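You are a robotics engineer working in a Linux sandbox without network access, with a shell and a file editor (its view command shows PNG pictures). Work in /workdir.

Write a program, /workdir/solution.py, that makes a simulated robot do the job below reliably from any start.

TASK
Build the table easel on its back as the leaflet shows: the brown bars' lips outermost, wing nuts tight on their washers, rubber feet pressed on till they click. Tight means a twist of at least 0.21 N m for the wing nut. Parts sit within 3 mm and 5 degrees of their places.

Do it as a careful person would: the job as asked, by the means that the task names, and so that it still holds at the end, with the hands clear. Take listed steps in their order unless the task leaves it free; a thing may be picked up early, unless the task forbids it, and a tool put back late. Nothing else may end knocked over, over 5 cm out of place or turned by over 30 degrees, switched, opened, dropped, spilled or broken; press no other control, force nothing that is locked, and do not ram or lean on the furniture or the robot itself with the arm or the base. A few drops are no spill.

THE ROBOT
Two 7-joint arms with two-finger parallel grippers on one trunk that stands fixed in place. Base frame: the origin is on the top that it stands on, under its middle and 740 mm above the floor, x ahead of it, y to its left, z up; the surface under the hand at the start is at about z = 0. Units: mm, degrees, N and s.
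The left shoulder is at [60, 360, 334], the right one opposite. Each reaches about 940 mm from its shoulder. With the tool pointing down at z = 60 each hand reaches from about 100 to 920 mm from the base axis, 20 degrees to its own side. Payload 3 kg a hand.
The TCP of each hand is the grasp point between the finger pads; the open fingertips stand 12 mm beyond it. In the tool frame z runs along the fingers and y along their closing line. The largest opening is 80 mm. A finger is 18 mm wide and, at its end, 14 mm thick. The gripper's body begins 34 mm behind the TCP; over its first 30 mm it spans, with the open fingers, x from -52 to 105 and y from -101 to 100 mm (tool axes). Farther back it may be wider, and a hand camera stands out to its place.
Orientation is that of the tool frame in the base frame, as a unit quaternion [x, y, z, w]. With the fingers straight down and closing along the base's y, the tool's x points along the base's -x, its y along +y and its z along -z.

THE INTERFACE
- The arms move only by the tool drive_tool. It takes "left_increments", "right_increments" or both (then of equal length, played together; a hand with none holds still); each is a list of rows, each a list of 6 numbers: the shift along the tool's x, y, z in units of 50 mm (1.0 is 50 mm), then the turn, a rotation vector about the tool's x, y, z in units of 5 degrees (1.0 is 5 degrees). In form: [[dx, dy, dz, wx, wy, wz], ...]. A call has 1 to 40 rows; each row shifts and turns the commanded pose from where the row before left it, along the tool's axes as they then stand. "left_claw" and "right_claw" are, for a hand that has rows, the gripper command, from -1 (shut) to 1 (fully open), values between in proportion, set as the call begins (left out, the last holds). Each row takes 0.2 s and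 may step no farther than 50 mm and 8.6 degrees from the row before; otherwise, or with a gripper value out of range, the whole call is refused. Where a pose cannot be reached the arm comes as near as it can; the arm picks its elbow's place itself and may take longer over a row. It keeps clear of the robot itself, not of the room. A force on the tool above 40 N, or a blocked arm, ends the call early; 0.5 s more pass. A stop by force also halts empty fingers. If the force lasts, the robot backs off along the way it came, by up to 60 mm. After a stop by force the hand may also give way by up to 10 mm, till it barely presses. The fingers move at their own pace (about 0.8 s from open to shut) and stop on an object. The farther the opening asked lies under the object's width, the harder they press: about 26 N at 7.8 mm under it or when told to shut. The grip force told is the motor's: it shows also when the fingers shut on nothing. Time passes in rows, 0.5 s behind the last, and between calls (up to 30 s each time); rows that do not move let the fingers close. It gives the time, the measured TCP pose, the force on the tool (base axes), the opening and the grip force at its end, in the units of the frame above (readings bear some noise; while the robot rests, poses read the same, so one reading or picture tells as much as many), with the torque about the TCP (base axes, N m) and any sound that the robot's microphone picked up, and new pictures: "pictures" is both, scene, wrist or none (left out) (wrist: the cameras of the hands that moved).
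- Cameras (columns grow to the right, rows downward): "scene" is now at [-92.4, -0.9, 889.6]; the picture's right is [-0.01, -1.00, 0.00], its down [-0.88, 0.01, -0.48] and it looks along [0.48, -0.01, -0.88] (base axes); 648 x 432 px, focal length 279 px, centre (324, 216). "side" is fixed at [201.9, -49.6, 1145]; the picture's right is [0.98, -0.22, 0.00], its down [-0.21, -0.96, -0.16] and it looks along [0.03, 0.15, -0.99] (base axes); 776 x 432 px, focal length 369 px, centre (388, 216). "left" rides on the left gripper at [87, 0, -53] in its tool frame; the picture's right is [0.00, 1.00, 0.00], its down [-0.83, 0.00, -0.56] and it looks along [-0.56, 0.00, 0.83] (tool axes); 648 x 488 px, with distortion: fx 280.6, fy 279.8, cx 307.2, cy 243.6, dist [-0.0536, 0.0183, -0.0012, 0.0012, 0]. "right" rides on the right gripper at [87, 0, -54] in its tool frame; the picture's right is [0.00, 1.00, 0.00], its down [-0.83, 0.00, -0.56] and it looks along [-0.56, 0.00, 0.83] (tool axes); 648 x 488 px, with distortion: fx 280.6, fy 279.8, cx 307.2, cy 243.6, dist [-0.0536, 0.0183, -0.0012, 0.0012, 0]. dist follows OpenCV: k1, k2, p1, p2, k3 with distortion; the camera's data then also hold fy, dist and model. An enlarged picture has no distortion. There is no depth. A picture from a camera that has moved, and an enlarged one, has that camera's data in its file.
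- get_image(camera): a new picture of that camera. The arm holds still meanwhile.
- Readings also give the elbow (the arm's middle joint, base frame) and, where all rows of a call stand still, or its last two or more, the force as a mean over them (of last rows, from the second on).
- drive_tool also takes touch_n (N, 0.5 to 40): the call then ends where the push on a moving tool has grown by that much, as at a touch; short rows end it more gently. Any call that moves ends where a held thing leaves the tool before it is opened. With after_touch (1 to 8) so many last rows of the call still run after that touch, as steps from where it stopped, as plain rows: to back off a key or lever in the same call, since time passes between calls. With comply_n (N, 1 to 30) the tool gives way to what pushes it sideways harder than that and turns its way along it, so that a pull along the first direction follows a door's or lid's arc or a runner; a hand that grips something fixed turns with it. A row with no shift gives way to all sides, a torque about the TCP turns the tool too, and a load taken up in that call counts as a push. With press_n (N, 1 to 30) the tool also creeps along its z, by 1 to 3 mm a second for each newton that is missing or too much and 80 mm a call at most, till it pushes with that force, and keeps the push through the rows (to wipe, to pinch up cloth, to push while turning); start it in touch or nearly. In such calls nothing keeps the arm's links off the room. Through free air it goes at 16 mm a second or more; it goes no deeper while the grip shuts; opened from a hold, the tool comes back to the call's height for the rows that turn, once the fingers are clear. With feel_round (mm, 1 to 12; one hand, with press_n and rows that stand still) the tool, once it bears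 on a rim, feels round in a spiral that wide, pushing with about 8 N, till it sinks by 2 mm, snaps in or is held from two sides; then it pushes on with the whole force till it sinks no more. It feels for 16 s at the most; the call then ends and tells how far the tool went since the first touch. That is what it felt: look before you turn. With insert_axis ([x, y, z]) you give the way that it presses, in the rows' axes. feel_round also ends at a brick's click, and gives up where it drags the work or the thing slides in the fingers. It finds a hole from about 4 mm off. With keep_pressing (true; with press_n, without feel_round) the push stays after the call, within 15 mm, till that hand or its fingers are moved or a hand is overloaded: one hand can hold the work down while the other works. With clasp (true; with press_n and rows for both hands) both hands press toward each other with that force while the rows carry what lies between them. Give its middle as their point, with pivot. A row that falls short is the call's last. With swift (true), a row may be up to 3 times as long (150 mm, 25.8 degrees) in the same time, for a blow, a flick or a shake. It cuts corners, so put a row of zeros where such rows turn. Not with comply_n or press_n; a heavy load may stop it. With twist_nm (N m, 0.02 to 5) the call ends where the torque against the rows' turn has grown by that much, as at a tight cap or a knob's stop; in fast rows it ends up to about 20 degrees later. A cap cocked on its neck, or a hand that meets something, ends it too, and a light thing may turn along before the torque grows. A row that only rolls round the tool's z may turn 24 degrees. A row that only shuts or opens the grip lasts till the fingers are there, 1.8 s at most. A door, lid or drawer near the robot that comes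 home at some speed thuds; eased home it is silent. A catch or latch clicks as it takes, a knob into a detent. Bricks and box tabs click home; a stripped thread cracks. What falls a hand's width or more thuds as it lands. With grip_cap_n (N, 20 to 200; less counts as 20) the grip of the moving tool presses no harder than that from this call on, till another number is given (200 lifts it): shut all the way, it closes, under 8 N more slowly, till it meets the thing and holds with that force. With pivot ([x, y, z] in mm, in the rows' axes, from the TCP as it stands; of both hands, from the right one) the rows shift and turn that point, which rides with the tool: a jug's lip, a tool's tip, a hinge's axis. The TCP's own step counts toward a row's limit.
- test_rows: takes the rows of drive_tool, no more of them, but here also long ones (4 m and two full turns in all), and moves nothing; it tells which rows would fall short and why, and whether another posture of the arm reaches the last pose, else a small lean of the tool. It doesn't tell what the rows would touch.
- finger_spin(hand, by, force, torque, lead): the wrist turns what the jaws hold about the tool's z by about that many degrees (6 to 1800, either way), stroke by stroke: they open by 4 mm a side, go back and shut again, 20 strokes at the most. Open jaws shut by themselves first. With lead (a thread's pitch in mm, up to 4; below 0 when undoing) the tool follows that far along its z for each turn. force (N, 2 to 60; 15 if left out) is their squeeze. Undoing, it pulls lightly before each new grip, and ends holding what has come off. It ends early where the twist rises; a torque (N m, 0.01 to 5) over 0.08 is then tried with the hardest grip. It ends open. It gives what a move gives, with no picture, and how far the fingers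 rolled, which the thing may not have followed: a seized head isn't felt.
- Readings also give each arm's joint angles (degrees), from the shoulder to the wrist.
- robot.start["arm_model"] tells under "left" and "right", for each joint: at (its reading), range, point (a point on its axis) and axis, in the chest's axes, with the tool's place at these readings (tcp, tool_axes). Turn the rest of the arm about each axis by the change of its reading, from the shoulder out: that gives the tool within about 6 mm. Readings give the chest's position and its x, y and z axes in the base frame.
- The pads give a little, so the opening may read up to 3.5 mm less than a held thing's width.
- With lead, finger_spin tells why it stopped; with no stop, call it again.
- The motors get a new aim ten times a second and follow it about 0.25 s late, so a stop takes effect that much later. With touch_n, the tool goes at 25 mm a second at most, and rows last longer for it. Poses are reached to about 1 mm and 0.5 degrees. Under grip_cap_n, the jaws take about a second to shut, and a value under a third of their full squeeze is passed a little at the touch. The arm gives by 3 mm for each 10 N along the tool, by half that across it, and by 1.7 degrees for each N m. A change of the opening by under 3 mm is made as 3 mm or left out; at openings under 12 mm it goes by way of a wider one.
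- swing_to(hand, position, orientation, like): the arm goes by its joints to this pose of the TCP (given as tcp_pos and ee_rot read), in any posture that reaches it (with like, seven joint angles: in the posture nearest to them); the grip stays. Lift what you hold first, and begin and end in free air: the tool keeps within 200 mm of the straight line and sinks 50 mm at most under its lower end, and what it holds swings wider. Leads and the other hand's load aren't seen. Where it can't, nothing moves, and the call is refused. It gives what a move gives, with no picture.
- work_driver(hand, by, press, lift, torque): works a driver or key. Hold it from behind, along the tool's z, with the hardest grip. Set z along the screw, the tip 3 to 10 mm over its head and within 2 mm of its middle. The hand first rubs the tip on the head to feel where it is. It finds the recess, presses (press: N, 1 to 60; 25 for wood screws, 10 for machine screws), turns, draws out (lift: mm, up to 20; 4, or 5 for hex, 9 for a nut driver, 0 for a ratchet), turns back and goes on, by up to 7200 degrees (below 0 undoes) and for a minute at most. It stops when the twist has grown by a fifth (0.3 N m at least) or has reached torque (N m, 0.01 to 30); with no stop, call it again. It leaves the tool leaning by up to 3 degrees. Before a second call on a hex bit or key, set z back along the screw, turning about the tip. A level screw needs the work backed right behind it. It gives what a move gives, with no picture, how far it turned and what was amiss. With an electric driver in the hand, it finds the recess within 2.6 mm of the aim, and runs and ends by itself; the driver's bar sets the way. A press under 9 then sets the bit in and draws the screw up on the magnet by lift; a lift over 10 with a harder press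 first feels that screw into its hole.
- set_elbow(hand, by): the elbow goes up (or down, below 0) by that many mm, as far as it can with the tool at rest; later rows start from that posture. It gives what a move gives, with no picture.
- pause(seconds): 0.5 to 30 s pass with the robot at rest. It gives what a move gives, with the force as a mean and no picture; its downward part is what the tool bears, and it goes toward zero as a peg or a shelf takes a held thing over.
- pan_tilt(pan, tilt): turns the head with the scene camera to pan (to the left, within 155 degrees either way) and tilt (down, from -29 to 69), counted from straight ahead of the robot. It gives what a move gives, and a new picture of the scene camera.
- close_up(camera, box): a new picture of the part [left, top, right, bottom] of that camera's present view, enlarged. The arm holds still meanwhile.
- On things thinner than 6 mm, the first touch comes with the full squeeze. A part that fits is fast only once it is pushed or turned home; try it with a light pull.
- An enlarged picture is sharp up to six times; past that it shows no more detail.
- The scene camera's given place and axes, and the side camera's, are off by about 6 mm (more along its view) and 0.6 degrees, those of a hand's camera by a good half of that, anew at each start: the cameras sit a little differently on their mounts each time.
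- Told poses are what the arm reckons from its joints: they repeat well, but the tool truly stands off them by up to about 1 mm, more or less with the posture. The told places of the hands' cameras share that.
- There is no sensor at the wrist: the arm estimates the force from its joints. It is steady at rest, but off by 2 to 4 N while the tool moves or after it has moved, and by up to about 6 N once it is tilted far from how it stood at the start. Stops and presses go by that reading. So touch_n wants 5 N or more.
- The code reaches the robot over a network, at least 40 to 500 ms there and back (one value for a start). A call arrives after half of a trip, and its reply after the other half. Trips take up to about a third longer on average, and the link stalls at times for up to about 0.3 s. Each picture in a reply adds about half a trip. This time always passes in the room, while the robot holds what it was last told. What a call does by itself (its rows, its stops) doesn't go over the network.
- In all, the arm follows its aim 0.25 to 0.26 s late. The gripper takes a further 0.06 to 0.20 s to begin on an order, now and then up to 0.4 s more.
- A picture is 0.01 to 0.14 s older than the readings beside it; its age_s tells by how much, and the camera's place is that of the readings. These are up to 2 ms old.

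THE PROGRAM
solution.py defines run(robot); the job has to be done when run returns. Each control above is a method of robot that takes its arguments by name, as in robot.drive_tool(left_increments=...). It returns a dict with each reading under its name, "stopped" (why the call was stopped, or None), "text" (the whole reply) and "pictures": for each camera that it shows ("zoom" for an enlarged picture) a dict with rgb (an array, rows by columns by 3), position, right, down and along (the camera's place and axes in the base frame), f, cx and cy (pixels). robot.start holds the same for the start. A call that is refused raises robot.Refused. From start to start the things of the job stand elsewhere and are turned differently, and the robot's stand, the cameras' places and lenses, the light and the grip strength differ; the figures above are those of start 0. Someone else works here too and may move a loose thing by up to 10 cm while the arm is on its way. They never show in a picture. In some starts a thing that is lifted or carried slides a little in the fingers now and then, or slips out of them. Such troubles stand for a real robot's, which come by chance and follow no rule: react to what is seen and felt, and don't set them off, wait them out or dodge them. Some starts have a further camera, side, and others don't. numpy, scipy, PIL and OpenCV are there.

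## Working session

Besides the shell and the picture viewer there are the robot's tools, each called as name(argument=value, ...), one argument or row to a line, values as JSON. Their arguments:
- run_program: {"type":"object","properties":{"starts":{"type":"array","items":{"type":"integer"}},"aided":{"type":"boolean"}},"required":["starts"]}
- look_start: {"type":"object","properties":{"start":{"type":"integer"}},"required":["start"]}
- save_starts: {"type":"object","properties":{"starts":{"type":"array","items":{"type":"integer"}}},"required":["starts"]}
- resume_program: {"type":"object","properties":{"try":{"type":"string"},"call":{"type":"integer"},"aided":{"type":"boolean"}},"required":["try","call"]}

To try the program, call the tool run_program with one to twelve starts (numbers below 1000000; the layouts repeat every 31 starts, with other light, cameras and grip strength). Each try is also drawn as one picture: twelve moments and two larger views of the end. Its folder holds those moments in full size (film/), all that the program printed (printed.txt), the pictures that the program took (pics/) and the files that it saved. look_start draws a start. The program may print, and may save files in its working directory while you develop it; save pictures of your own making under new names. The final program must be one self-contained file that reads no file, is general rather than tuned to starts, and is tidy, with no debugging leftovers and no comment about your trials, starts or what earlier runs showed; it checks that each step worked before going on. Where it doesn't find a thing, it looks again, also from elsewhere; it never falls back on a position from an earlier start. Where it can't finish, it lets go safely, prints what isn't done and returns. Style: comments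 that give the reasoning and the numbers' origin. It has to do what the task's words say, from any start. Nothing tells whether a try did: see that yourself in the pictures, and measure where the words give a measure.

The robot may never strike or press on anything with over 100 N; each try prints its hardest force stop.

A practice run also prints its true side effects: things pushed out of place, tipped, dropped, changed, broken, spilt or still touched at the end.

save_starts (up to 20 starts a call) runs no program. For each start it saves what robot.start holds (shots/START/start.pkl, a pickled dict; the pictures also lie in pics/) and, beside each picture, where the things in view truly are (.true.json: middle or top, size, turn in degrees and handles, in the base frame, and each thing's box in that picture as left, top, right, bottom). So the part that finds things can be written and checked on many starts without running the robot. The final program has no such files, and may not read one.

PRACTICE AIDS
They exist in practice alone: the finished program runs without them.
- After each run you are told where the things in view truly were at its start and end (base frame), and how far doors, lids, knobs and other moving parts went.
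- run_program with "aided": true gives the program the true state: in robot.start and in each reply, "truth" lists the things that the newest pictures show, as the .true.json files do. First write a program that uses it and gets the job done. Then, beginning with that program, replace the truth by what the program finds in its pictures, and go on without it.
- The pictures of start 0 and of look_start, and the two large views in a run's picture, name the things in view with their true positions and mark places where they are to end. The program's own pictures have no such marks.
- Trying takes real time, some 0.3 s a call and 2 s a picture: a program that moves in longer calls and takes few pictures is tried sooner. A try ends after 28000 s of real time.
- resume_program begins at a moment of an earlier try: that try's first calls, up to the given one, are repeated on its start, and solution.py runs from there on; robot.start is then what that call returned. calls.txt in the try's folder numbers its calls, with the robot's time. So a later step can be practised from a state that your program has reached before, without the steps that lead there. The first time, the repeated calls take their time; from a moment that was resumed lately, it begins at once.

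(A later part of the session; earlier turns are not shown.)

```bash
cd /workdir && wc -l src/* && cat src/a_base.py src/b_arm.py
```

```text
   116 src/a_base.py
   148 src/b_arm.py
   130 src/c_shapes.py
   374 src/d_view.py
   134 src/e_space.py
   393 src/f_move.py
   295 src/g_bench.py
   379 src/h_grasp.py
   481 src/i_steps.py
   279 src/j_job.py
  2729 total
import itertools
from collections import namedtuple
from contextlib import suppress
from functools import lru_cache

import cv2
import numpy as np
from scipy import ndimage
from scipy.optimize import least_squares
from scipy.spatial import ConvexHull
from scipy.spatial.transform import Rotation

HANDS = ("left", "right")
OTHER = {"left": "right", "right": "left"}


class Trouble(Exception):
    """A step did not work. point, if given, is where things may no longer lie as they did."""

    def __init__(self, reason, point=None):
        super().__init__(reason)
        self.point = point


class Stuck(Trouble):
    """An arm did not get to where it was sent."""


# ---------------------------------------------------------------- poses
# A pose is a 4 x 4 matrix; lengths are in mm and angles in degrees.

def shift(x=0.0, y=0.0, z=0.0):
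    T = np.eye(4)
    T[:3, 3] = x, y, z
    return T


def turn(axis, angle):
    i, j = {"x": (1, 2), "y": (2, 0), "z": (0, 1)}[axis]
    c, s = np.cos(np.radians(angle)), np.sin(np.radians(angle))
    T = np.eye(4)
    T[i, i], T[i, j], T[j, i], T[j, j] = c, -s, s, c
    return T


def twist(v):
    """The pose for a shift v[:3] and a rotation vector v[3:]."""
    T = shift(*v[:3])
    T[:3, :3] = Rotation.from_rotvec(v[3:], degrees=True).as_matrix()
    return T


def untwist(T):
    return np.r_[T[:3, 3], Rotation.from_matrix(T[:3, :3]).as_rotvec(degrees=True)]


def inv(T):
    out = np.eye(4)
    out[:3, :3] = T[:3, :3].T
    out[:3, 3] = -T[:3, :3].T @ T[:3, 3]
    return out


def carry(T, points):
    return np.asarray(points, float) @ T[:3, :3].T + T[:3, 3]


def flat(x, y, z=0.0, yaw=0.0):
    return shift(x, y, z) @ turn("z", yaw)


def heading(v):
    return np.degrees(np.arctan2(v[1], v[0]))


def wrap(angle):
    return (angle + 180) % 360 - 180


def norm(v):
    return np.linalg.norm(v, axis=-1)


def down(point, yaw, tilt=0.0):
    """Tool pose with the fingers down and the camera's side toward yaw; tilt raises that side."""
    return flat(*point, yaw) @ turn("x", 180) @ turn("y", tilt)


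def raised(T, by):
    return shift(z=by) @ T


def at_least(T, z):
    return raised(T, max(0, z - T[2, 3]))


def lean(T):
    """How far T's z axis is from upright."""
    return np.degrees(np.arccos(np.clip(T[2, 2], -1, 1)))


def roll_of(T):
    """How far T is turned from upright about its own x."""
    return np.degrees(np.arctan2(T[2, 1], T[2, 2]))


def between(A, B, step, angle):
    """Poses on the straight way from A to B, B included, no farther apart than step and angle."""
    way, spin = B[:3, 3] - A[:3, 3], untwist(inv(A) @ B)[3:]
    count = max(1, int(np.ceil(max(norm(way) / step, norm(spin) / angle) - 1e-6)))
    shares = np.arange(1, count + 1)[:, None] / count
    poses = np.tile(A, (count, 1, 1))
    poses[:, :3, :3] = A[:3, :3] @ Rotation.from_rotvec(shares * spin, degrees=True).as_matrix()
    poses[:, :3, 3] += shares * way
    return list(poses)


# ---------------------------------------------------------------- the arms
# Link lengths and joint ranges are those of robot.start["arm_model"], put in Denavit-Hartenberg
# form (a, d, alpha). A joint reading r stands for the angle SIGN * r + ZERO.

SHOULDER = {"left": np.array([60.0, 360, 334]), "right": np.array([60.0, -360, 334])}
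SIGN = {"left": np.array([-1, 1, -1, -1, -1, -1, -1]), "right": np.array([1, 1, 1, -1, 1, -1, 1])}
ZERO = {"left": np.array([0, 0, 0, 0, 0, 180, -45]), "right": np.array([0, 0, 0, 0, 0, 180, 45])}
LINKS = np.array([turn("x", alpha) @ shift(a, 0, d) for a, d, alpha in [
    (0, 0, 0), (0, 0, -90), (0, 316, 90), (82.5, 0, 90), (-82.5, 384, -90), (0, 0, 90), (88, 0, 90)]])
TOOL = {"left": flat(0, 0, 207, -135), "right": flat(0, 0, 207, 135)}
RANGE = np.array([[-164, 164], [-99, 99], [-164, 164], [-174, -6], [-164, 164], [1, 213], [-164, 164]])

# Balls (x, y, z, radius) that fill the seven links and the hand, each in its own frame.
BALLS = [
    [(0, -70, 0, 58), (0, -30, 0, 60), (0, 0, -70, 60), (0, 0, -120, 60), (0, 0, -170, 60)],
    [(0, 0, 30, 60), (0, 0, 70, 58), (0, -70, 0, 58), (0, -120, 0, 58), (0, -170, 0, 58)],
    [(0, 0, -60, 55), (0, 0, -100, 60), (80, 55, 0, 55), (80, 20, 0, 55)],
    [(0, 0, 20, 55), (0, 0, 55, 55), (-80, 95, 0, 58), (-80, 60, 0, 55)],
    [(0, 0, -260, 56), (0, 0, -220, 55), (0, 50, -180, 42), (0, 80, -130, 30), (0, 88, -80, 30), (0, 35, 0, 50), (0, 78, 0, 50)],
    [(0, 0, 5, 50), (86, 35, 0, 47), (86, -10, 0, 47)],
    [(0, 0, 70, 46), (35, 35, 82, 30), (55, 55, 84, 25)],
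    [(0, y, z, 24) for y in (-80, -48, -16, 16, 48, 80) for z in (-54, -86)]
    + [(88, 0, -63, 21), (55, 0, -80, 14), (-40, 0, -62, 23)],
]
BALL_LINK = np.array([i for i, link in enumerate(BALLS) for _ in link])
BALL_AT = np.array([ball for link in BALLS for ball in link], float)
# What never moves: the two arms' plinths, and the camera's post between them with its clamp.
# To the touch, and to test_rows, a plinth is a drum that is wider than it looks.
DRUM_RADIUS, DRUM_TOP = 100, 160
PLINTHS = np.array([(60 + x, side + y, z, r) for side in (360, -360) for x, y, z, r in [
    (0, 0, 35, 74), (-60, 45, 20, 60), (-60, -45, 20, 60), (-70, 0, 65, 62)]], float)
POST = np.array([(0, 0, 25, 48), (0, 0, 70, 42), (40, 0, 110, 30), (-5, 0, 115, 36), (-70, 0, 120, 38)]
                + [(-10 - 0.25 * rise, 0, 150 + rise, 26) for rise in range(0, 760, 38)], float)


def link_frames(hand, q):
    """Frames of the seven links and of the tool for the postures q: (n, 8, 4, 4)."""
    q = np.radians(np.atleast_2d(q))
    joints = np.zeros(q.shape + (4, 4))
    joints[..., 0, 0] = joints[..., 1, 1] = np.cos(q)
    joints[..., 1, 0] = np.sin(q)
    joints[..., 0, 1] = -joints[..., 1, 0]
    joints[..., 2, 2] = joints[..., 3, 3] = 1
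    steps, frames = LINKS @ joints, np.empty((len(q), 8, 4, 4))
    T = shift(*SHOULDER[hand])
    for i in range(7):
        T = frames[:, i] = T @ steps[:, i]
    frames[:, 7] = T @ TOOL[hand]
    return frames


def solve_arm(hand, T):
    """All postures that reach T, in closed form for every third degree of the last joint.

    The last joint fixes the wrist centre, whose distance from the shoulder gives the elbow's bend;
    the forearm lies square to the sixth axis (two ways), and the shoulder follows (two ways).
    """
    def dot(a, b):
        return (a * b).sum(-1, keepdims=True)

    x7, y7, z7, centre = (T @ inv(TOOL[hand]))[:3].T
    q7 = np.radians(np.repeat(np.arange(-162, 163, 3.0), 4))[:, None]
    wrist_way = np.resize([1, 1, -1, -1], len(q7))[:, None]
    shoulder_way = np.resize([1, -1], len(q7))[:, None]
    x6, z6 = np.cos(q7) * x7 - np.sin(q7) * y7, np.sin(q7) * x7 + np.cos(q7) * y7
    reach = centre - 88 * x6 - SHOULDER[hand]
    upper, fore, offset = 316, 384, 82.5
    a, b = upper * fore - offset ** 2, offset * (upper + fore)
    with np.errstate(invalid="ignore", divide="ignore"):
        spare = dot(reach, reach) - upper ** 2 - fore ** 2 - 2 * offset ** 2
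        q4 = -np.arccos(spare / 2 / np.hypot(a, b)) - np.arctan2(b, a)
        s, c = np.sin(q4), np.cos(q4)
        across, along = upper * s + offset * c - offset, upper * c - offset * s + fore
        u, v = dot(x6, reach), -dot(z7, reach)
        q6 = np.arctan2(u, v) + wrist_way * np.arccos(along / np.hypot(u, v))
        z5, x5 = np.sin(q6) * x6 - np.cos(q6) * z7, np.cos(q6) * x6 + np.sin(q6) * z7
        x4 = (reach - along * z5) / across
        q5 = np.arctan2(dot(x4, z6), dot(x4, x5))
        z3, x3 = s * x4 + c * z5, c * x4 - s * z5
        q2 = shoulder_way * np.arccos(z3[:, 2:])
        q1 = np.arctan2(shoulder_way * z3[:, 1:2], shoulder_way * z3[:, :1])
        x2 = np.c_[np.cos(q2) * np.cos(q1), np.cos(q2) * np.sin(q1), -np.sin(q2)]
        q3 = np.arctan2(dot(x3, np.c_[-np.sin(q1), np.cos(q1), 0 * q1]), dot(x3, x2))
        q = np.degrees(np.c_[q1, q2, q3, q4, q5, q6, q7])
        q[:, 5] = (q[:, 5] + 70) % 360 - 70
    return q[((q >= RANGE[:, 0]) & (q <= RANGE[:, 1])).all(1)]


def glide(hand, q, poses):
    """The postures that rows through these poses lead to: the arm moves its joints the least it can."""
    path = [np.array(q, float)]
    frames = link_frames(hand, q)[0]
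    for T in [T for A, B in zip([frames[7]] + list(poses), poses) for T in between(A, B, 25, 8)]:
        for _ in range(6):
            axes, arms = frames[:7, :3, 2], frames[7, :3, 3] - frames[:7, :3, 3]
            J = np.r_[np.cross(axes, arms).T / 200, axes.T]     # 200 mm weigh as much as a radian
            R = T[:3, :3] @ frames[7, :3, :3].T
            miss = np.r_[(T[:3, 3] - frames[7, :3, 3]) / 200, (R - R.T)[[2, 0, 1], [1, 2, 0]] / 2]
            step = np.degrees(J.T @ np.linalg.solve(J @ J.T + 1e-3 * np.eye(6), miss))
            path.append(path[-1] + step / max(1, abs(step).max() / 10))
            frames = link_frames(hand, path[-1])[0]
            if abs(step).max() < 10 and norm(J @ np.radians(step) - miss) < 0.005:
                break
        else:
            path.append(RANGE[:, 1] + 1.0)      # by a singular posture the joints would race; that counts as out of range
        if ((path[-1] < RANGE[:, 0]) | (path[-1] > RANGE[:, 1])).any():
            break


def awkwardness(q):
    """0 for a plain elbow-up posture; grows with twisted links, a long reach and near the joints' ends."""
    room = np.minimum(q - RANGE[:, 0], RANGE[:, 1] - q)
    wanted = np.array([20, 12, 20, 11, 20, 15, 15])
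    return (6 * (np.maximum(0, 1 - room / wanted) ** 2).sum(-1) + (np.maximum(0, q[..., 3] + 95) / 25) ** 2
            + (q[..., 2] / 50) ** 2 + (q[..., 4] / 70) ** 2 + (q[..., 0] / 130) ** 2)


def shakiness(q):
    """A further cost for fine work near singular postures, where the joints race and the tool strays by some mm."""
    frames = link_frames("left", q)
    axes = frames[:, :7, :3, 2]
    J = np.concatenate([np.cross(axes, frames[:, 7:, :3, 3] - frames[:, :7, :3, 3]) / 200, axes], -1)
    return (np.maximum(0, 0.16 - np.linalg.svd(J, compute_uv=False)[:, -1]) / 0.025) ** 2


def arm_balls(frames):
    """The centres (n, m, 3) of an arm's balls."""
    F = frames[:, BALL_LINK]
    return (F[..., :3, :3] @ BALL_AT[:, :3, None])[..., 0] + F[..., :3, 3]


def off_drums(points):
    beside = np.hypot(points[..., 0] - 60, abs(points[..., 1]) - 360) - DRUM_RADIUS
    return np.where(points[..., 2] > DRUM_TOP, np.hypot(np.maximum(beside, 0), points[..., 2] - DRUM_TOP), beside)


def arms_apart(hand, path, beside):
    """Least distance between an arm in any of these postures and the other in the posture beside."""
    return gap(arm_balls(link_frames(hand, path)), BALL_AT[:, 3], arm_balls(link_frames(OTHER[hand], beside)), BALL_AT[:, 3]).min()


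def gap(a, ra, b, rb):
    """Least distance between two sets of balls, for each posture."""
    squares = (a * a).sum(-1)[..., None] + (b * b).sum(-1)[..., None, :] - 2 * a @ np.swapaxes(b, -1, -2)
    return (np.sqrt(np.maximum(squares, 0)) - ra[:, None] - rb).min((-2, -1))
```

```bash
cd /workdir && cat src/e_space.py src/f_move.py
```

```text
# ---------------------------------------------------------------- free space

MAP_CORNER, MAP_SIZE = np.array([-150, -1100]), np.array([1000, 2200])     # the table, in cells of 1 mm
MOST_AWKWARD = 5.5
# path lists the postures on the way through the poses; slack is how far they cut into the arms' usual distances;
# mate, where both arms work together, lists the other arm's postures.
Plan = namedtuple("Plan", "hand poses path cost slack mate", defaults=[0, None])


def skin(x0, x1, y0, y1, z0, z1, step):
    """Points all over a box."""
    ticks = [np.linspace(a, b, int(np.ceil((b - a) / step)) + 1) for a, b in ((x0, x1), (y0, y1), (z0, z1))]
    points = np.stack(np.meshgrid(*ticks), -1).reshape(-1, 3)
    return points[((points == (x0, y0, z0)) | (points == (x1, y1, z1))).any(1)]


@lru_cache(None)
def hand_points(opening):
    """Points on the fingers, the hand's body, the box behind it and the camera, in the tool frame."""
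    points = [skin(-20, 20, -102, 102, -90, -33, 11), skin(-53, -20, -26, 26, -80, -44, 12),
              skin(66, 91, -23, 23, -80, -48, 12), skin(91, 105, -23, 23, -85, -66, 12)]
    for side in (1, -1):
        inner = opening / 2
        finger = [skin(-9, 9, inner, inner + 14, -6, 12, 4.7), skin(-10, 10, inner + 8, inner + 20, -21, -13, 8),
                  skin(-11, 11, inner + 10, inner + 27, -33, -22, 8)]
        points += [part * (1, side, 1) for part in finger]
    return np.vstack(points)


def outward(T):
    """The level direction from the nearer plinth toward T."""
    way = (T[:3, 3] - SHOULDER["left" if T[1, 3] > 0 else "right"]) * (1, 1, 0)
    return way / norm(way)


def parked(hand):
    """Where an idle hand waits: high, and out on its own side."""
    side = 1 if hand == "left" else -1
    return down((330, 590 * side, 400), 180 + 40 * side, 20)


@lru_cache(None)
def parked_posture(hand):
    q = solve_arm(hand, parked(hand))
    return q[awkwardness(q).argmin()]


class Space:
    """The room as the arms must respect it: a map of heights for what is low, faces for what is tall.

    Under a map of heights a hand that is clear somewhere is clear all the way up from there, so
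    hands come and go straight up and down.
    """

    def __init__(self, heights=None, tall=()):
        self.heights = np.zeros(MAP_SIZE, np.uint8) if heights is None else heights
        self.tall = list(tall)

    def plus(self, solids, margin=1):
        heights = self.heights.copy()
        for corners in solids:
            cells = corners[:, :2] - MAP_CORNER
            low = np.clip(cells.min(0) - margin - 2, 0, MAP_SIZE - 1).astype(int)
            high = np.clip(cells.max(0) + margin + 3, low + 1, MAP_SIZE).astype(int)
            top = np.uint8(np.clip(np.ceil(corners[:, 2].max() - 0.01), 0, 255))
            window = heights[low[0]:high[0], low[1]:high[1]]
            np.maximum(window, stencil(window.shape, [cells - low], margin) * top, out=window)
        return Space(heights, self.tall)

    def height(self, points):
        cells = np.clip((points[..., :2] - MAP_CORNER + 0.5).astype(int), 0, MAP_SIZE - 1)
        return self.heights[cells[..., 0], cells[..., 1]]

    def off_tall(self, points):
        """How far, at least, each point is from all tall things. The drums' places are sure, so they need 6 mm less room."""
        apart = off_drums(points) + 6
        for faces in self.tall:
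            apart = np.minimum(apart, (points @ faces[:, :3].T + faces[:, 3]).max(-1))
        return apart

    def headroom(self, poses, points, margin=10):
        """For each pose, how high these points of it stand over what is under them; -1000 by a tall thing."""
        poses = np.reshape(poses, (-1, 4, 4))
        placed = points @ poses[:, :3, :3].transpose(0, 2, 1) + poses[:, None, :3, 3]
        room = (placed[..., 2] - self.height(placed)).min(1)
        return np.where(self.off_tall(placed).min(1) > margin, room, -1e3)

    def admits(self, hand, q, beside=None, slack=0):
        """Which postures keep the arm off itself, the other arm (in the posture beside) and the room.

        The gaps are those from which on the robot's own guard lets an arm pass; a little nearer it still may.
        """
        q = np.atleast_2d(q)
        balls, radii = arm_balls(link_frames(hand, q)), BALL_AT[:, 3]
        other = arm_balls(link_frames(OTHER[hand], parked_posture(OTHER[hand]) if beside is None else beside))
        root, moving, outer, links = BALL_LINK < 2, BALL_LINK > 1, BALL_LINK > 3, (BALL_LINK > 1) & (BALL_LINK < 7)
        return (((q >= RANGE[:, 0]) & (q <= RANGE[:, 1])).all(1)
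                & (gap(balls[:, outer], radii[outer], balls[:, root], radii[root]) > 24 - slack)
                & ((off_drums(balls[:, moving]) - radii[moving]).min(1) > 10 - slack)
                & (gap(balls[:, moving], radii[moving], POST[:, :3], POST[:, 3]) > 12 - slack)
                & (gap(balls[:, moving], radii[moving], other, radii) > 44 - slack)
                & ((self.off_tall(balls[:, links]) - radii[links]).min(1) > 12 - min(slack, 4))
                & ((balls[:, links, 2] - radii[links] - self.height(balls[:, links])).min(1) > 15 - min(slack, 4)))

    def postures(self, hand, T, beside=None, slack=0):
        """Up to five admitted postures that reach T, plainest first and no two alike."""
        q = solve_arm(hand, T)
        q = q[awkwardness(q) < MOST_AWKWARD]
        cost = awkwardness(q) + shakiness(q)
        q = q[cost.argsort()][:(cost < MOST_AWKWARD).sum()]
        unlike = []
        while len(q) and len(unlike) < 14:
            unlike.append(q[0])
            q = q[abs(q - q[0]).max(1) > 11]
        return np.array(unlike)[self.admits(hand, unlike, beside, slack)][:5] if unlike else q

    def takes(self, tool, opening):
        """Whether there is room for a hand."""
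        return self.headroom(tool, hand_points(round(opening)))[0] > -0.1

    def plan(self, hand, poses, key=-1, beside=None, slack=0):
        """A plan for rows through these poses, with the posture chosen at poses[key]; or None."""
        key %= len(poses)
        best = None
        for start in self.postures(hand, poses[key], beside, slack):
            if best and best.cost < awkwardness(start) + shakiness(start)[0] + 0.7:
                break
            path = np.vstack([glide(hand, start, poses[:key][::-1])[::-1], glide(hand, start, poses[key + 1:])])
            cost = (awkwardness(path) + shakiness(path)).max()
            if cost < (best.cost if best else MOST_AWKWARD) and self.admits(hand, path, beside, slack).all():
                best = Plan(hand, list(poses), path, cost, slack)
        return best


# ---------------------------------------------------------------- moving and looking

CRUISE = 12         # headroom for a hand and its load on the way
LOW = 76            # at this height they clear every loose part, wherever it may have been moved to
EMPTY = 0.5         # fingers that are less open than this hold nothing; a nut's wing, the thinnest hold, is 3 mm thick
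CHANCE = np.random.default_rng(0)


def joint_line(a, b, step):
    """Postures on the straight way from a to b, b included, no farther apart than step."""
    return np.linspace(a, b, int(abs(b - a).max() / step) + 2)[1:]


def rows_through(aims):
    """The rows, in drive_tool's units, that lead from each of these poses to the next."""
    return (np.array([untwist(inv(A) @ B) for A, B in zip(aims, aims[1:])]) / (50, 50, 50, 5, 5, 5)).round(7).tolist()


class Router:
    """Finds ways for a hand and its load, while the other arm stands still in the posture beside."""

    def __init__(self, space, hand, opening, load, beside):
        self.space, self.hand, self.load, self.beside = space, hand, load, beside
        self.cloud = np.zeros((0, 3)) if load is None else carry(load.T, load.shape.cloud[::1 + len(load.shape.cloud) // 200])
        self.points = np.vstack([hand_points(5 * int(np.ceil(opening / 5))), self.cloud])
        self.robot = np.vstack([POST, np.c_[arm_balls(link_frames(OTHER[hand], beside))[0], BALL_AT[:, 3]]])

    def admits(self, path, slack=0):
        return self.space.admits(self.hand, path, self.beside, 4 + slack).all()

    def clear(self, path, headroom=CRUISE):
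        """Whether the arm, its hand and its load are clear in all these postures."""
        if not self.admits(path):
            return False
        poses = link_frames(self.hand, path)[:, 7]
        if self.load is not None:
            placed = np.array([carry(T, self.cloud[::2]) for T in poses])
            apart = np.minimum(gap(placed, np.zeros(placed.shape[1]), self.robot[:, :3], self.robot[:, 3]), self.space.off_tall(placed).min(1))
            if apart.min() < min(14, apart[0] - 2, apart[-1] - 2):      # it may well have lain nearer than that
                return False
            if self.load.kind == "frame" and max(lean(T @ self.load.T) for T in poses) > 20:     # parts lie loose on it
                return False
        return self.space.headroom(poses, self.points, 3).min() > headroom

    def can_follow(self, q, plan):
        path = glide(self.hand, q, plan.poses[1:])
        return (self.admits(path, plan.slack - 4) and (awkwardness(path) + shakiness(path)).max() < plan.cost + 1
                and (plan.mate is None or arms_apart(OTHER[self.hand], plan.mate, path[-1]) > 50))

    @staticmethod
    def ways(start, goal, count):
        """Poses between start and goal: straight, then by detours drawn at random; the hand turns either way round."""
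        least = wrap(heading(goal[:, 1]) - heading(start[:, 1]))
        tilt = untwist(inv(start) @ turn("z", -least) @ goal) * (0, 0, 0, 1, 1, 1)
        for index in range(count):
            spin = least - 360 * np.sign(least) * (index % 2 and abs(least) > 30)
            via, shares = (start + goal)[:3, 3] / 2, [0.5]
            if index > 1:
                via = CHANCE.uniform(220, 380), CHANCE.normal(via[1], 60 + abs(goal - start)[1, 3] / 4), via[2]
                shares = np.linspace(*np.sort(CHANCE.uniform(-0.4, 1.4, 2)).clip(0, 1), 3)
            yield [flat(*via, share * spin) @ shift(*-start[:3, 3]) @ start @ twist(share * tilt) for share in shares]

    def by_rows(self, q, start, plan, levels):
        """The ways up, across at one of these levels and down to the plan's first pose, for rows from the posture q."""
        goal = plan.poses[0]
        for level in levels:
            up = glide(self.hand, q, [at_least(start, level)])
            for way in self.ways(start, goal, 4 if self.load is None else 24) if self.admits(up, 6) else ():
                across = [at_least(T, level) for T in (*way, goal)]
                over = glide(self.hand, up[-1], across)
                if awkwardness(over).max() < max(plan.cost, awkwardness(q)) + 3 and self.clear(over):
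                    last = glide(self.hand, over[-1], [goal])
                    if self.admits(last, plan.slack) and self.can_follow(last[-1], plan):
                        yield [at_least(start, level), *across, goal]

    def aloft(self, q, T):
        """Poses from T out into free air, where swings begin and end, and the posture there.

        The robot's own planner wants more room from its body than rows need.
        """
        for slack, out, level in itertools.product((-28, 0), (0, 50, 100), (LOW + 24, LOW)):
            poses = [at_least(T, LOW), shift(*out * outward(T)) @ at_least(T, level)]
            path = glide(self.hand, q, poses)
            if self.admits(path, 6) and self.admits(path[-1], slack) and self.clear(path[-1:], CRUISE - 4):
                return poses, path[-1]
        return [T], q

    def by_joints(self, start, goal, direct, ceiling):
        """Postures that lead from start to goal with the tool under ceiling, up to two of them drawn at random; or None."""
        def link(a, b):
            path = joint_line(a, b, 3)
            heights = link_frames(self.hand, path)[:, 7, 2, 3]
            return LOW - 10 < heights.min() and heights.max() < ceiling and (len(path) < 3 or self.clear(path[1:-1], CRUISE - 4))

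        ceiling = max(ceiling, link_frames(self.hand, [start, goal])[:, 7, 2, 3].max() + 30)
        if direct and link(start, goal):
            return [goal]
        from_start, to_goal = [], []
        for spread in np.linspace(10, 45, 400):
            via = start + CHANCE.random() * (goal - start) + CHANCE.normal(0, spread, 7)
            T = link_frames(self.hand, via)[0, 7]
            via = glide(self.hand, via, [raised(T, np.clip(T[2, 3], LOW + 24, ceiling - 50) - T[2, 3])])[-1]
            if awkwardness(via) > 12 or not self.clear(via[None]):
                continue
            leaves, arrives = link(start, via), link(via, goal)
            if leaves and arrives:
                return [via, goal]
            for first, second in [(via, end) for end in to_goal[-6:] if leaves] + [(end, via) for end in from_start[-6:] if arrives]:
                if link(first, second):
                    return [first, second, goal]
            if leaves:
                from_start.append(via)
            if arrives:
                to_goal.append(via)
        return None


class Link:
    """The robot, with its newest readings."""

    def __init__(self, robot):
        self.robot, self.reading, self.still = robot, robot.start, True
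        self.arms = {hand: Arm(self, hand) for hand in HANDS}

    def call(self, control, **arguments):
        try:
            self.reading = getattr(self.robot, control)(**arguments)
        except self.robot.Refused as refusal:
            raise Trouble(f"the robot refused {control}") from refusal
        self.still = control == "pause"
        return self.reading

    def settle(self):
        """An arm creeps on by about 1 mm after its move's reply; wait that out before measuring."""
        if not self.still:
            self.call("pause", seconds=0.6)


class Arm:
    """One arm. Rows go on from the pose last commanded, so that pose is kept here as aim."""

    def __init__(self, link, hand):
        self.link, self.hand = link, hand
        self.aim = self.pose
        self.load = None            # the Part that it carries, with its pose in the tool frame
        self.anchored = False       # whether it holds the easel for the other hand
        self.lens = link.reading["pictures"][hand]
        self.mount = MOUNT          # where its camera sits
        self.mat = None             # the mat's colour in that camera

    @property
    def other(self):
        return self.link.arms[OTHER[self.hand]]

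    def read(self, name):
        return np.array(self.link.reading[f"{self.hand}_{name}"], float)

    @property
    def pose(self):
        T = shift(*self.read("tcp_pos"))
        T[:3, :3] = Rotation.from_quat(self.read("ee_rot")).as_matrix()
        return T

    @property
    def q(self):
        return SIGN[self.hand] * self.read("joint angles") + ZERO[self.hand]

    @property
    def opening(self):
        return float(self.read("opening"))

    def go(self, *poses, step=35, angle=8, opening=None, wait=0, rest=0, **options):
        """Rows through these poses, between wait and rest rows that stand still. Gives why they ended early, if they did."""
        aims = [self.aim] * (1 + wait)
        for T in poses:
            if abs(T - aims[-1]).max() > 1e-4:
                aims += between(aims[-1], T, step, angle)
        aims += aims[-1:] * rest
        if opening is not None:
            options[f"{self.hand}_claw"] = opening / 40 - 1
        for first in range(0, len(aims) - 1, 40):
            part = aims[first:first + 41]
            options[f"{self.hand}_increments"] = rows_through(part)
            reply = self.link.call("drive_tool", **options)
            self.aim, self.link.still = part[-1], rest > 1
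            if self.judge(reply, part[-1][:3, 3] - part[0][:3, 3], "touch_n" in options):
                return reply["stopped"]
        return None

    def passes(self, *poses):
        """Whether the robot's own guard and its joints' ends would let rows through these poses pass."""
        aims = [self.aim]
        for T in poses:
            aims += between(aims[-1], T, 150, 45)
        with suppress(self.link.robot.Refused):     # only a very long way is refused, and it will tell by itself
            return "fall short" not in self.link.robot.test_rows(**{f"{self.hand}_increments": rows_through(aims)})["text"]
        return True

    def judge(self, reply, way=None, feeling=False):
        """Keep aim true after a call, and raise Trouble if it ended in a way that wasn't asked for."""
        why = reply["stopped"] or ""
        short = not why and "out of reach" in reply["text"] and norm(untwist(inv(self.aim) @ self.pose)) > 4
        if "on the row's line" in why and norm(way) > 0.1:
            way = way / norm(way)
            self.aim = shift(*way * (way @ (self.pose - self.aim)[:3, 3])) @ self.aim
        elif why or short:
            self.aim = self.pose
        if self.load is not None and ("left the tool" in why or self.opening < EMPTY):
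            self.load = None
            raise Trouble("a part slipped out of the fingers", self.pose[:3, 3])
        if short or "blocked" in why or ("passed its limit" in why and not feeling):
            raise Stuck(f"the {self.hand} arm fell short or met something")
        return bool(why)

    def resync(self):
        """In free air the tool keeps within 0.8 mm and 0.4 degrees of its aim; any more is an error of aim."""
        miss = untwist(inv(self.aim) @ self.pose)
        if norm(miss[:3]) > 1.2 or norm(miss[3:]) > 0.6:
            self.aim = self.pose

    def grip(self, opening):
        self.go(rest=1, opening=opening)

    def rise(self, by, **options):
        self.go(raised(self.aim, by), **options)

    def sink(self, T, force=6, step=4):
        """Go to T gently; tells whether a touch ended the move."""
        return self.go(T, step=step, touch_n=force) is not None

    def centre(self, T, way=(0, 0, 1)):
        """Go to T and work off the 0.7 mm by which the joints' friction leaves the tool beside a line along way."""
        self.go(T, step=12, rest=2)
        for _ in range(2):
            miss = np.cross(way, np.cross((T - self.pose)[:3, 3], way))
            if norm(miss) < 0.35:
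                break
            self.go(shift(*0.6 * miss) @ self.aim, rest=2)

    def feel_in(self, way, force=8):
        """Let the robot feel for a hole that the load has just missed, pressing along this way."""
        self.go(rest=3, feel_round=5, press_n=force, insert_axis=(self.aim[:3, :3].T @ way).tolist())
        self.aim = self.pose

    def let_go(self, room=14):
        self.load, self.anchored = None, False
        self.grip(min(self.opening + room, 80))

    def measure_load(self, view, give, reaches, slides=()):
        """How the load truly sits in the fingers, and the support for that; slides are the slips to reckon with."""
        view.hide(None)
        expected = view.tool @ self.load.T  #DBG
        shape = self.load.shape
        if self.load.kind == "foot":        # rubber is squeezed flat between the pads
            shape = Shape([(shape.solids[0] * (1, min((self.opening + 0.8) / 18, 1), 1), shape.colour)])

        def fitted(slips):
            # A nut can turn till its wings touch the pads.
            poses = [view.tool @ twist(slip) @ self.load.T @ turn("z", yaw)
                     for slip in slips for yaw in ((0, 12, -12) if self.load.kind == "nut" else (0,))]
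            return max((fit(view, shape, T, np.array(give, float), reaches, T[:3, :3]) for T in poses), key=lambda find: find[1])

        best = fitted([np.zeros(6)])
        # What has slid past the fingertips, 12 mm beyond the TCP, would have fallen.
        slides = [slip for slip in slides if slip[2] == 0 or carry(twist(slip) @ self.load.T, shape.corners)[:, 2].min() < 11]
        if best[1] < 0.7 and slides:
            # Among many tries one fits a little better by chance, so a slide has to fit clearly better.
            slid = fitted(slides)
            best = slid if slid[1] > best[1] + 0.2 else best
        note("in hand", self.load.kind, untwist(inv(expected) @ best[0]), "%.2f" % best[1])  #DBG
        tag(view, "in hand", kind=self.load.kind, T0=expected, T1=best[0], score=best[1], count=len(self.load.shape.solids))  #DBG
        return inv(view.tool) @ best[0], best[1]

    def swing(self, q):
        """Go to a posture by the joints, in stages so short that the robot has no cause to leave the straight way."""
        for stage in joint_line(self.q, q, 40):
            T = link_frames(self.hand, stage)[0, 7]
            try:
                reply = self.link.call(
                    "swing_to", hand=self.hand, position=T[:3, 3].tolist(),
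                    orientation=Rotation.from_matrix(T[:3, :3]).as_quat().tolist(),
                    like=((stage - ZERO[self.hand]) * SIGN[self.hand]).tolist())
            except Trouble:
                return False
            self.aim = T
            self.judge(reply)
        return True

    def router(self, space):
        return Router(space, self.hand, self.opening, self.load, self.other.q)

    def travel(self, space, *plans):
        """Bring the tool to the first pose of one of these plans, in a posture from which the rest can follow. Gives that plan."""
        if not self.other.anchored:
            self.other.make_way(space, plans[0])
        for remedy in [None] + [self.other.park] * (not self.other.anchored) + [self.ease, self.park]:
            if remedy:
                remedy(space)
            for plan in plans:
                if self.try_travel(space, plan):
                    return plan
        raise Stuck(f"the {self.hand} arm found no way")

    def ease(self, space):
        """Get out of a cramped or stretched posture, by the one of some random steps that does so best."""
        router, steps = self.router(space), []
        headroom = min(CRUISE, space.headroom(self.aim, router.points, -9)[0] - 1)
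        for step in CHANCE.normal(0, 50, (30, 3)):
            T = at_least(shift(*step) @ self.aim, max(self.aim[2, 3], LOW))
            path = glide(self.hand, self.q, [T])
            if router.clear(path[-1:]) and space.headroom(between(self.aim, T, 8, 8), router.points, 0).min() > headroom:
                steps.append((awkwardness(path[-1]) + 2 * (not router.admits(path[-1], -28)), len(steps), T))
        T = next((T for *_, T in sorted(steps)[:8] if self.passes(T)), None)
        if T is not None:
            with suppress(Stuck):       # as far as it gets will do
                self.go(T, step=15)

    def try_travel(self, space, plan):
        """What a hand carries may slip, so a load goes as low as it can."""
        low, high = (LOW, 105, 160), (240, 330, 400)
        with suppress(Stuck):
            return any(self.by_rows(space, plan, levels) or self.by_joints(space, plan, ceiling)
                       for levels, ceiling in ([(low + high, 1000)] if self.load is None else [(low, 200), (high, 1000)]))
        return False

    def by_rows(self, space, plan, levels):
        router = self.router(space)
        for poses in itertools.islice(router.by_rows(self.q, self.aim, plan, levels), 3):
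            if self.passes(*poses):
                self.go(*poses)
                self.resync()
                # Rows leave the elbow to the robot; where it matters, a swing then puts it just where it is wanted.
                return plan.mate is None or router.can_follow(self.q, plan)
        return False

    def by_joints(self, space, plan, ceiling):
        router = self.router(space)
        out, (back, goal) = router.aloft(self.q, self.aim)[0], router.aloft(plan.path[0], plan.poses[0])
        if self.passes(*out):
            self.go(*out)
        for direct in (True, False, False):     # the robot's own planner turns down about one way in fifty
            postures = router.by_joints(self.q, goal, direct, ceiling)
            if postures is None:
                break
            if all(self.swing(q) for q in postures):
                self.go(back[0], plan.poses[0])
                return True
        return False

    def park(self, space):
        """Tells whether the arm got to where it waits."""
        plan = Plan(self.hand, [parked(self.hand)], parked_posture(self.hand)[None], 0.5)
        if norm((self.aim - plan.poses[0])[:3, 3]) < 5 or self.try_travel(space, plan):
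            return True
        self.ease(space)
        return self.try_travel(space, plan)

    def make_way(self, space, plan):
        """Park, unless this arm is well away from the other's plan."""
        theirs = np.vstack([np.linspace(self.other.q, plan.path[0], 6), plan.path])
        if arms_apart(plan.hand, theirs, self.q) < 170:
            self.park(space)

    def look(self, point=None, radius=None):
        """A picture of the ball of that radius round point, enlarged up to six times; or the whole view."""
        self.link.settle()
        size = np.array(self.lens["rgb"].shape[1::-1])
        half, centre = size[0] / 2, size / 2
        if point is not None:
            x, y, z = carry(inv(self.pose @ self.mount), point)
            z = max(z, 20)
            slope = np.array([x, y]) / z
            # A ball looks larger off the lens's axis, and the lens draws it in by 4 % at 45 degrees.
            half = np.clip(self.lens["f"] * radius / z * np.hypot(1, norm(slope)) * 4 / 3, size[0] / 12, half)
            centre = (self.lens["cx"], self.lens["cy"]) + self.lens["f"] * slope * (1 - 0.04 * min(slope @ slope, 1.5))
        half = half * size / size[0]
        centre = np.clip(centre, half, size - half)
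        reply = self.link.robot.close_up(camera=self.hand, box=[int(v) for v in np.r_[centre - half, centre + half].round()])
        return View(reply["pictures"]["zoom"], self.read("tcp_pos"), self.opening, self.mount, self.mat, self.load)

    def calibrate(self):
        """Find how the camera sits, from the pads open and nearly shut. Tells whether they were seen well."""
        views = []
        for opening in (80, 24):
            self.go(rest=4, opening=opening)
            views.append(self.look(carry(self.pose, (0, 0, 3)), 45))
        mount, share = seat_camera(views)
        note("calibrate", self.hand, untwist(inv(MOUNT) @ mount), share)  #DBG
        if share > 0.7:
            self.mount = mount
        return share > 0.7
```

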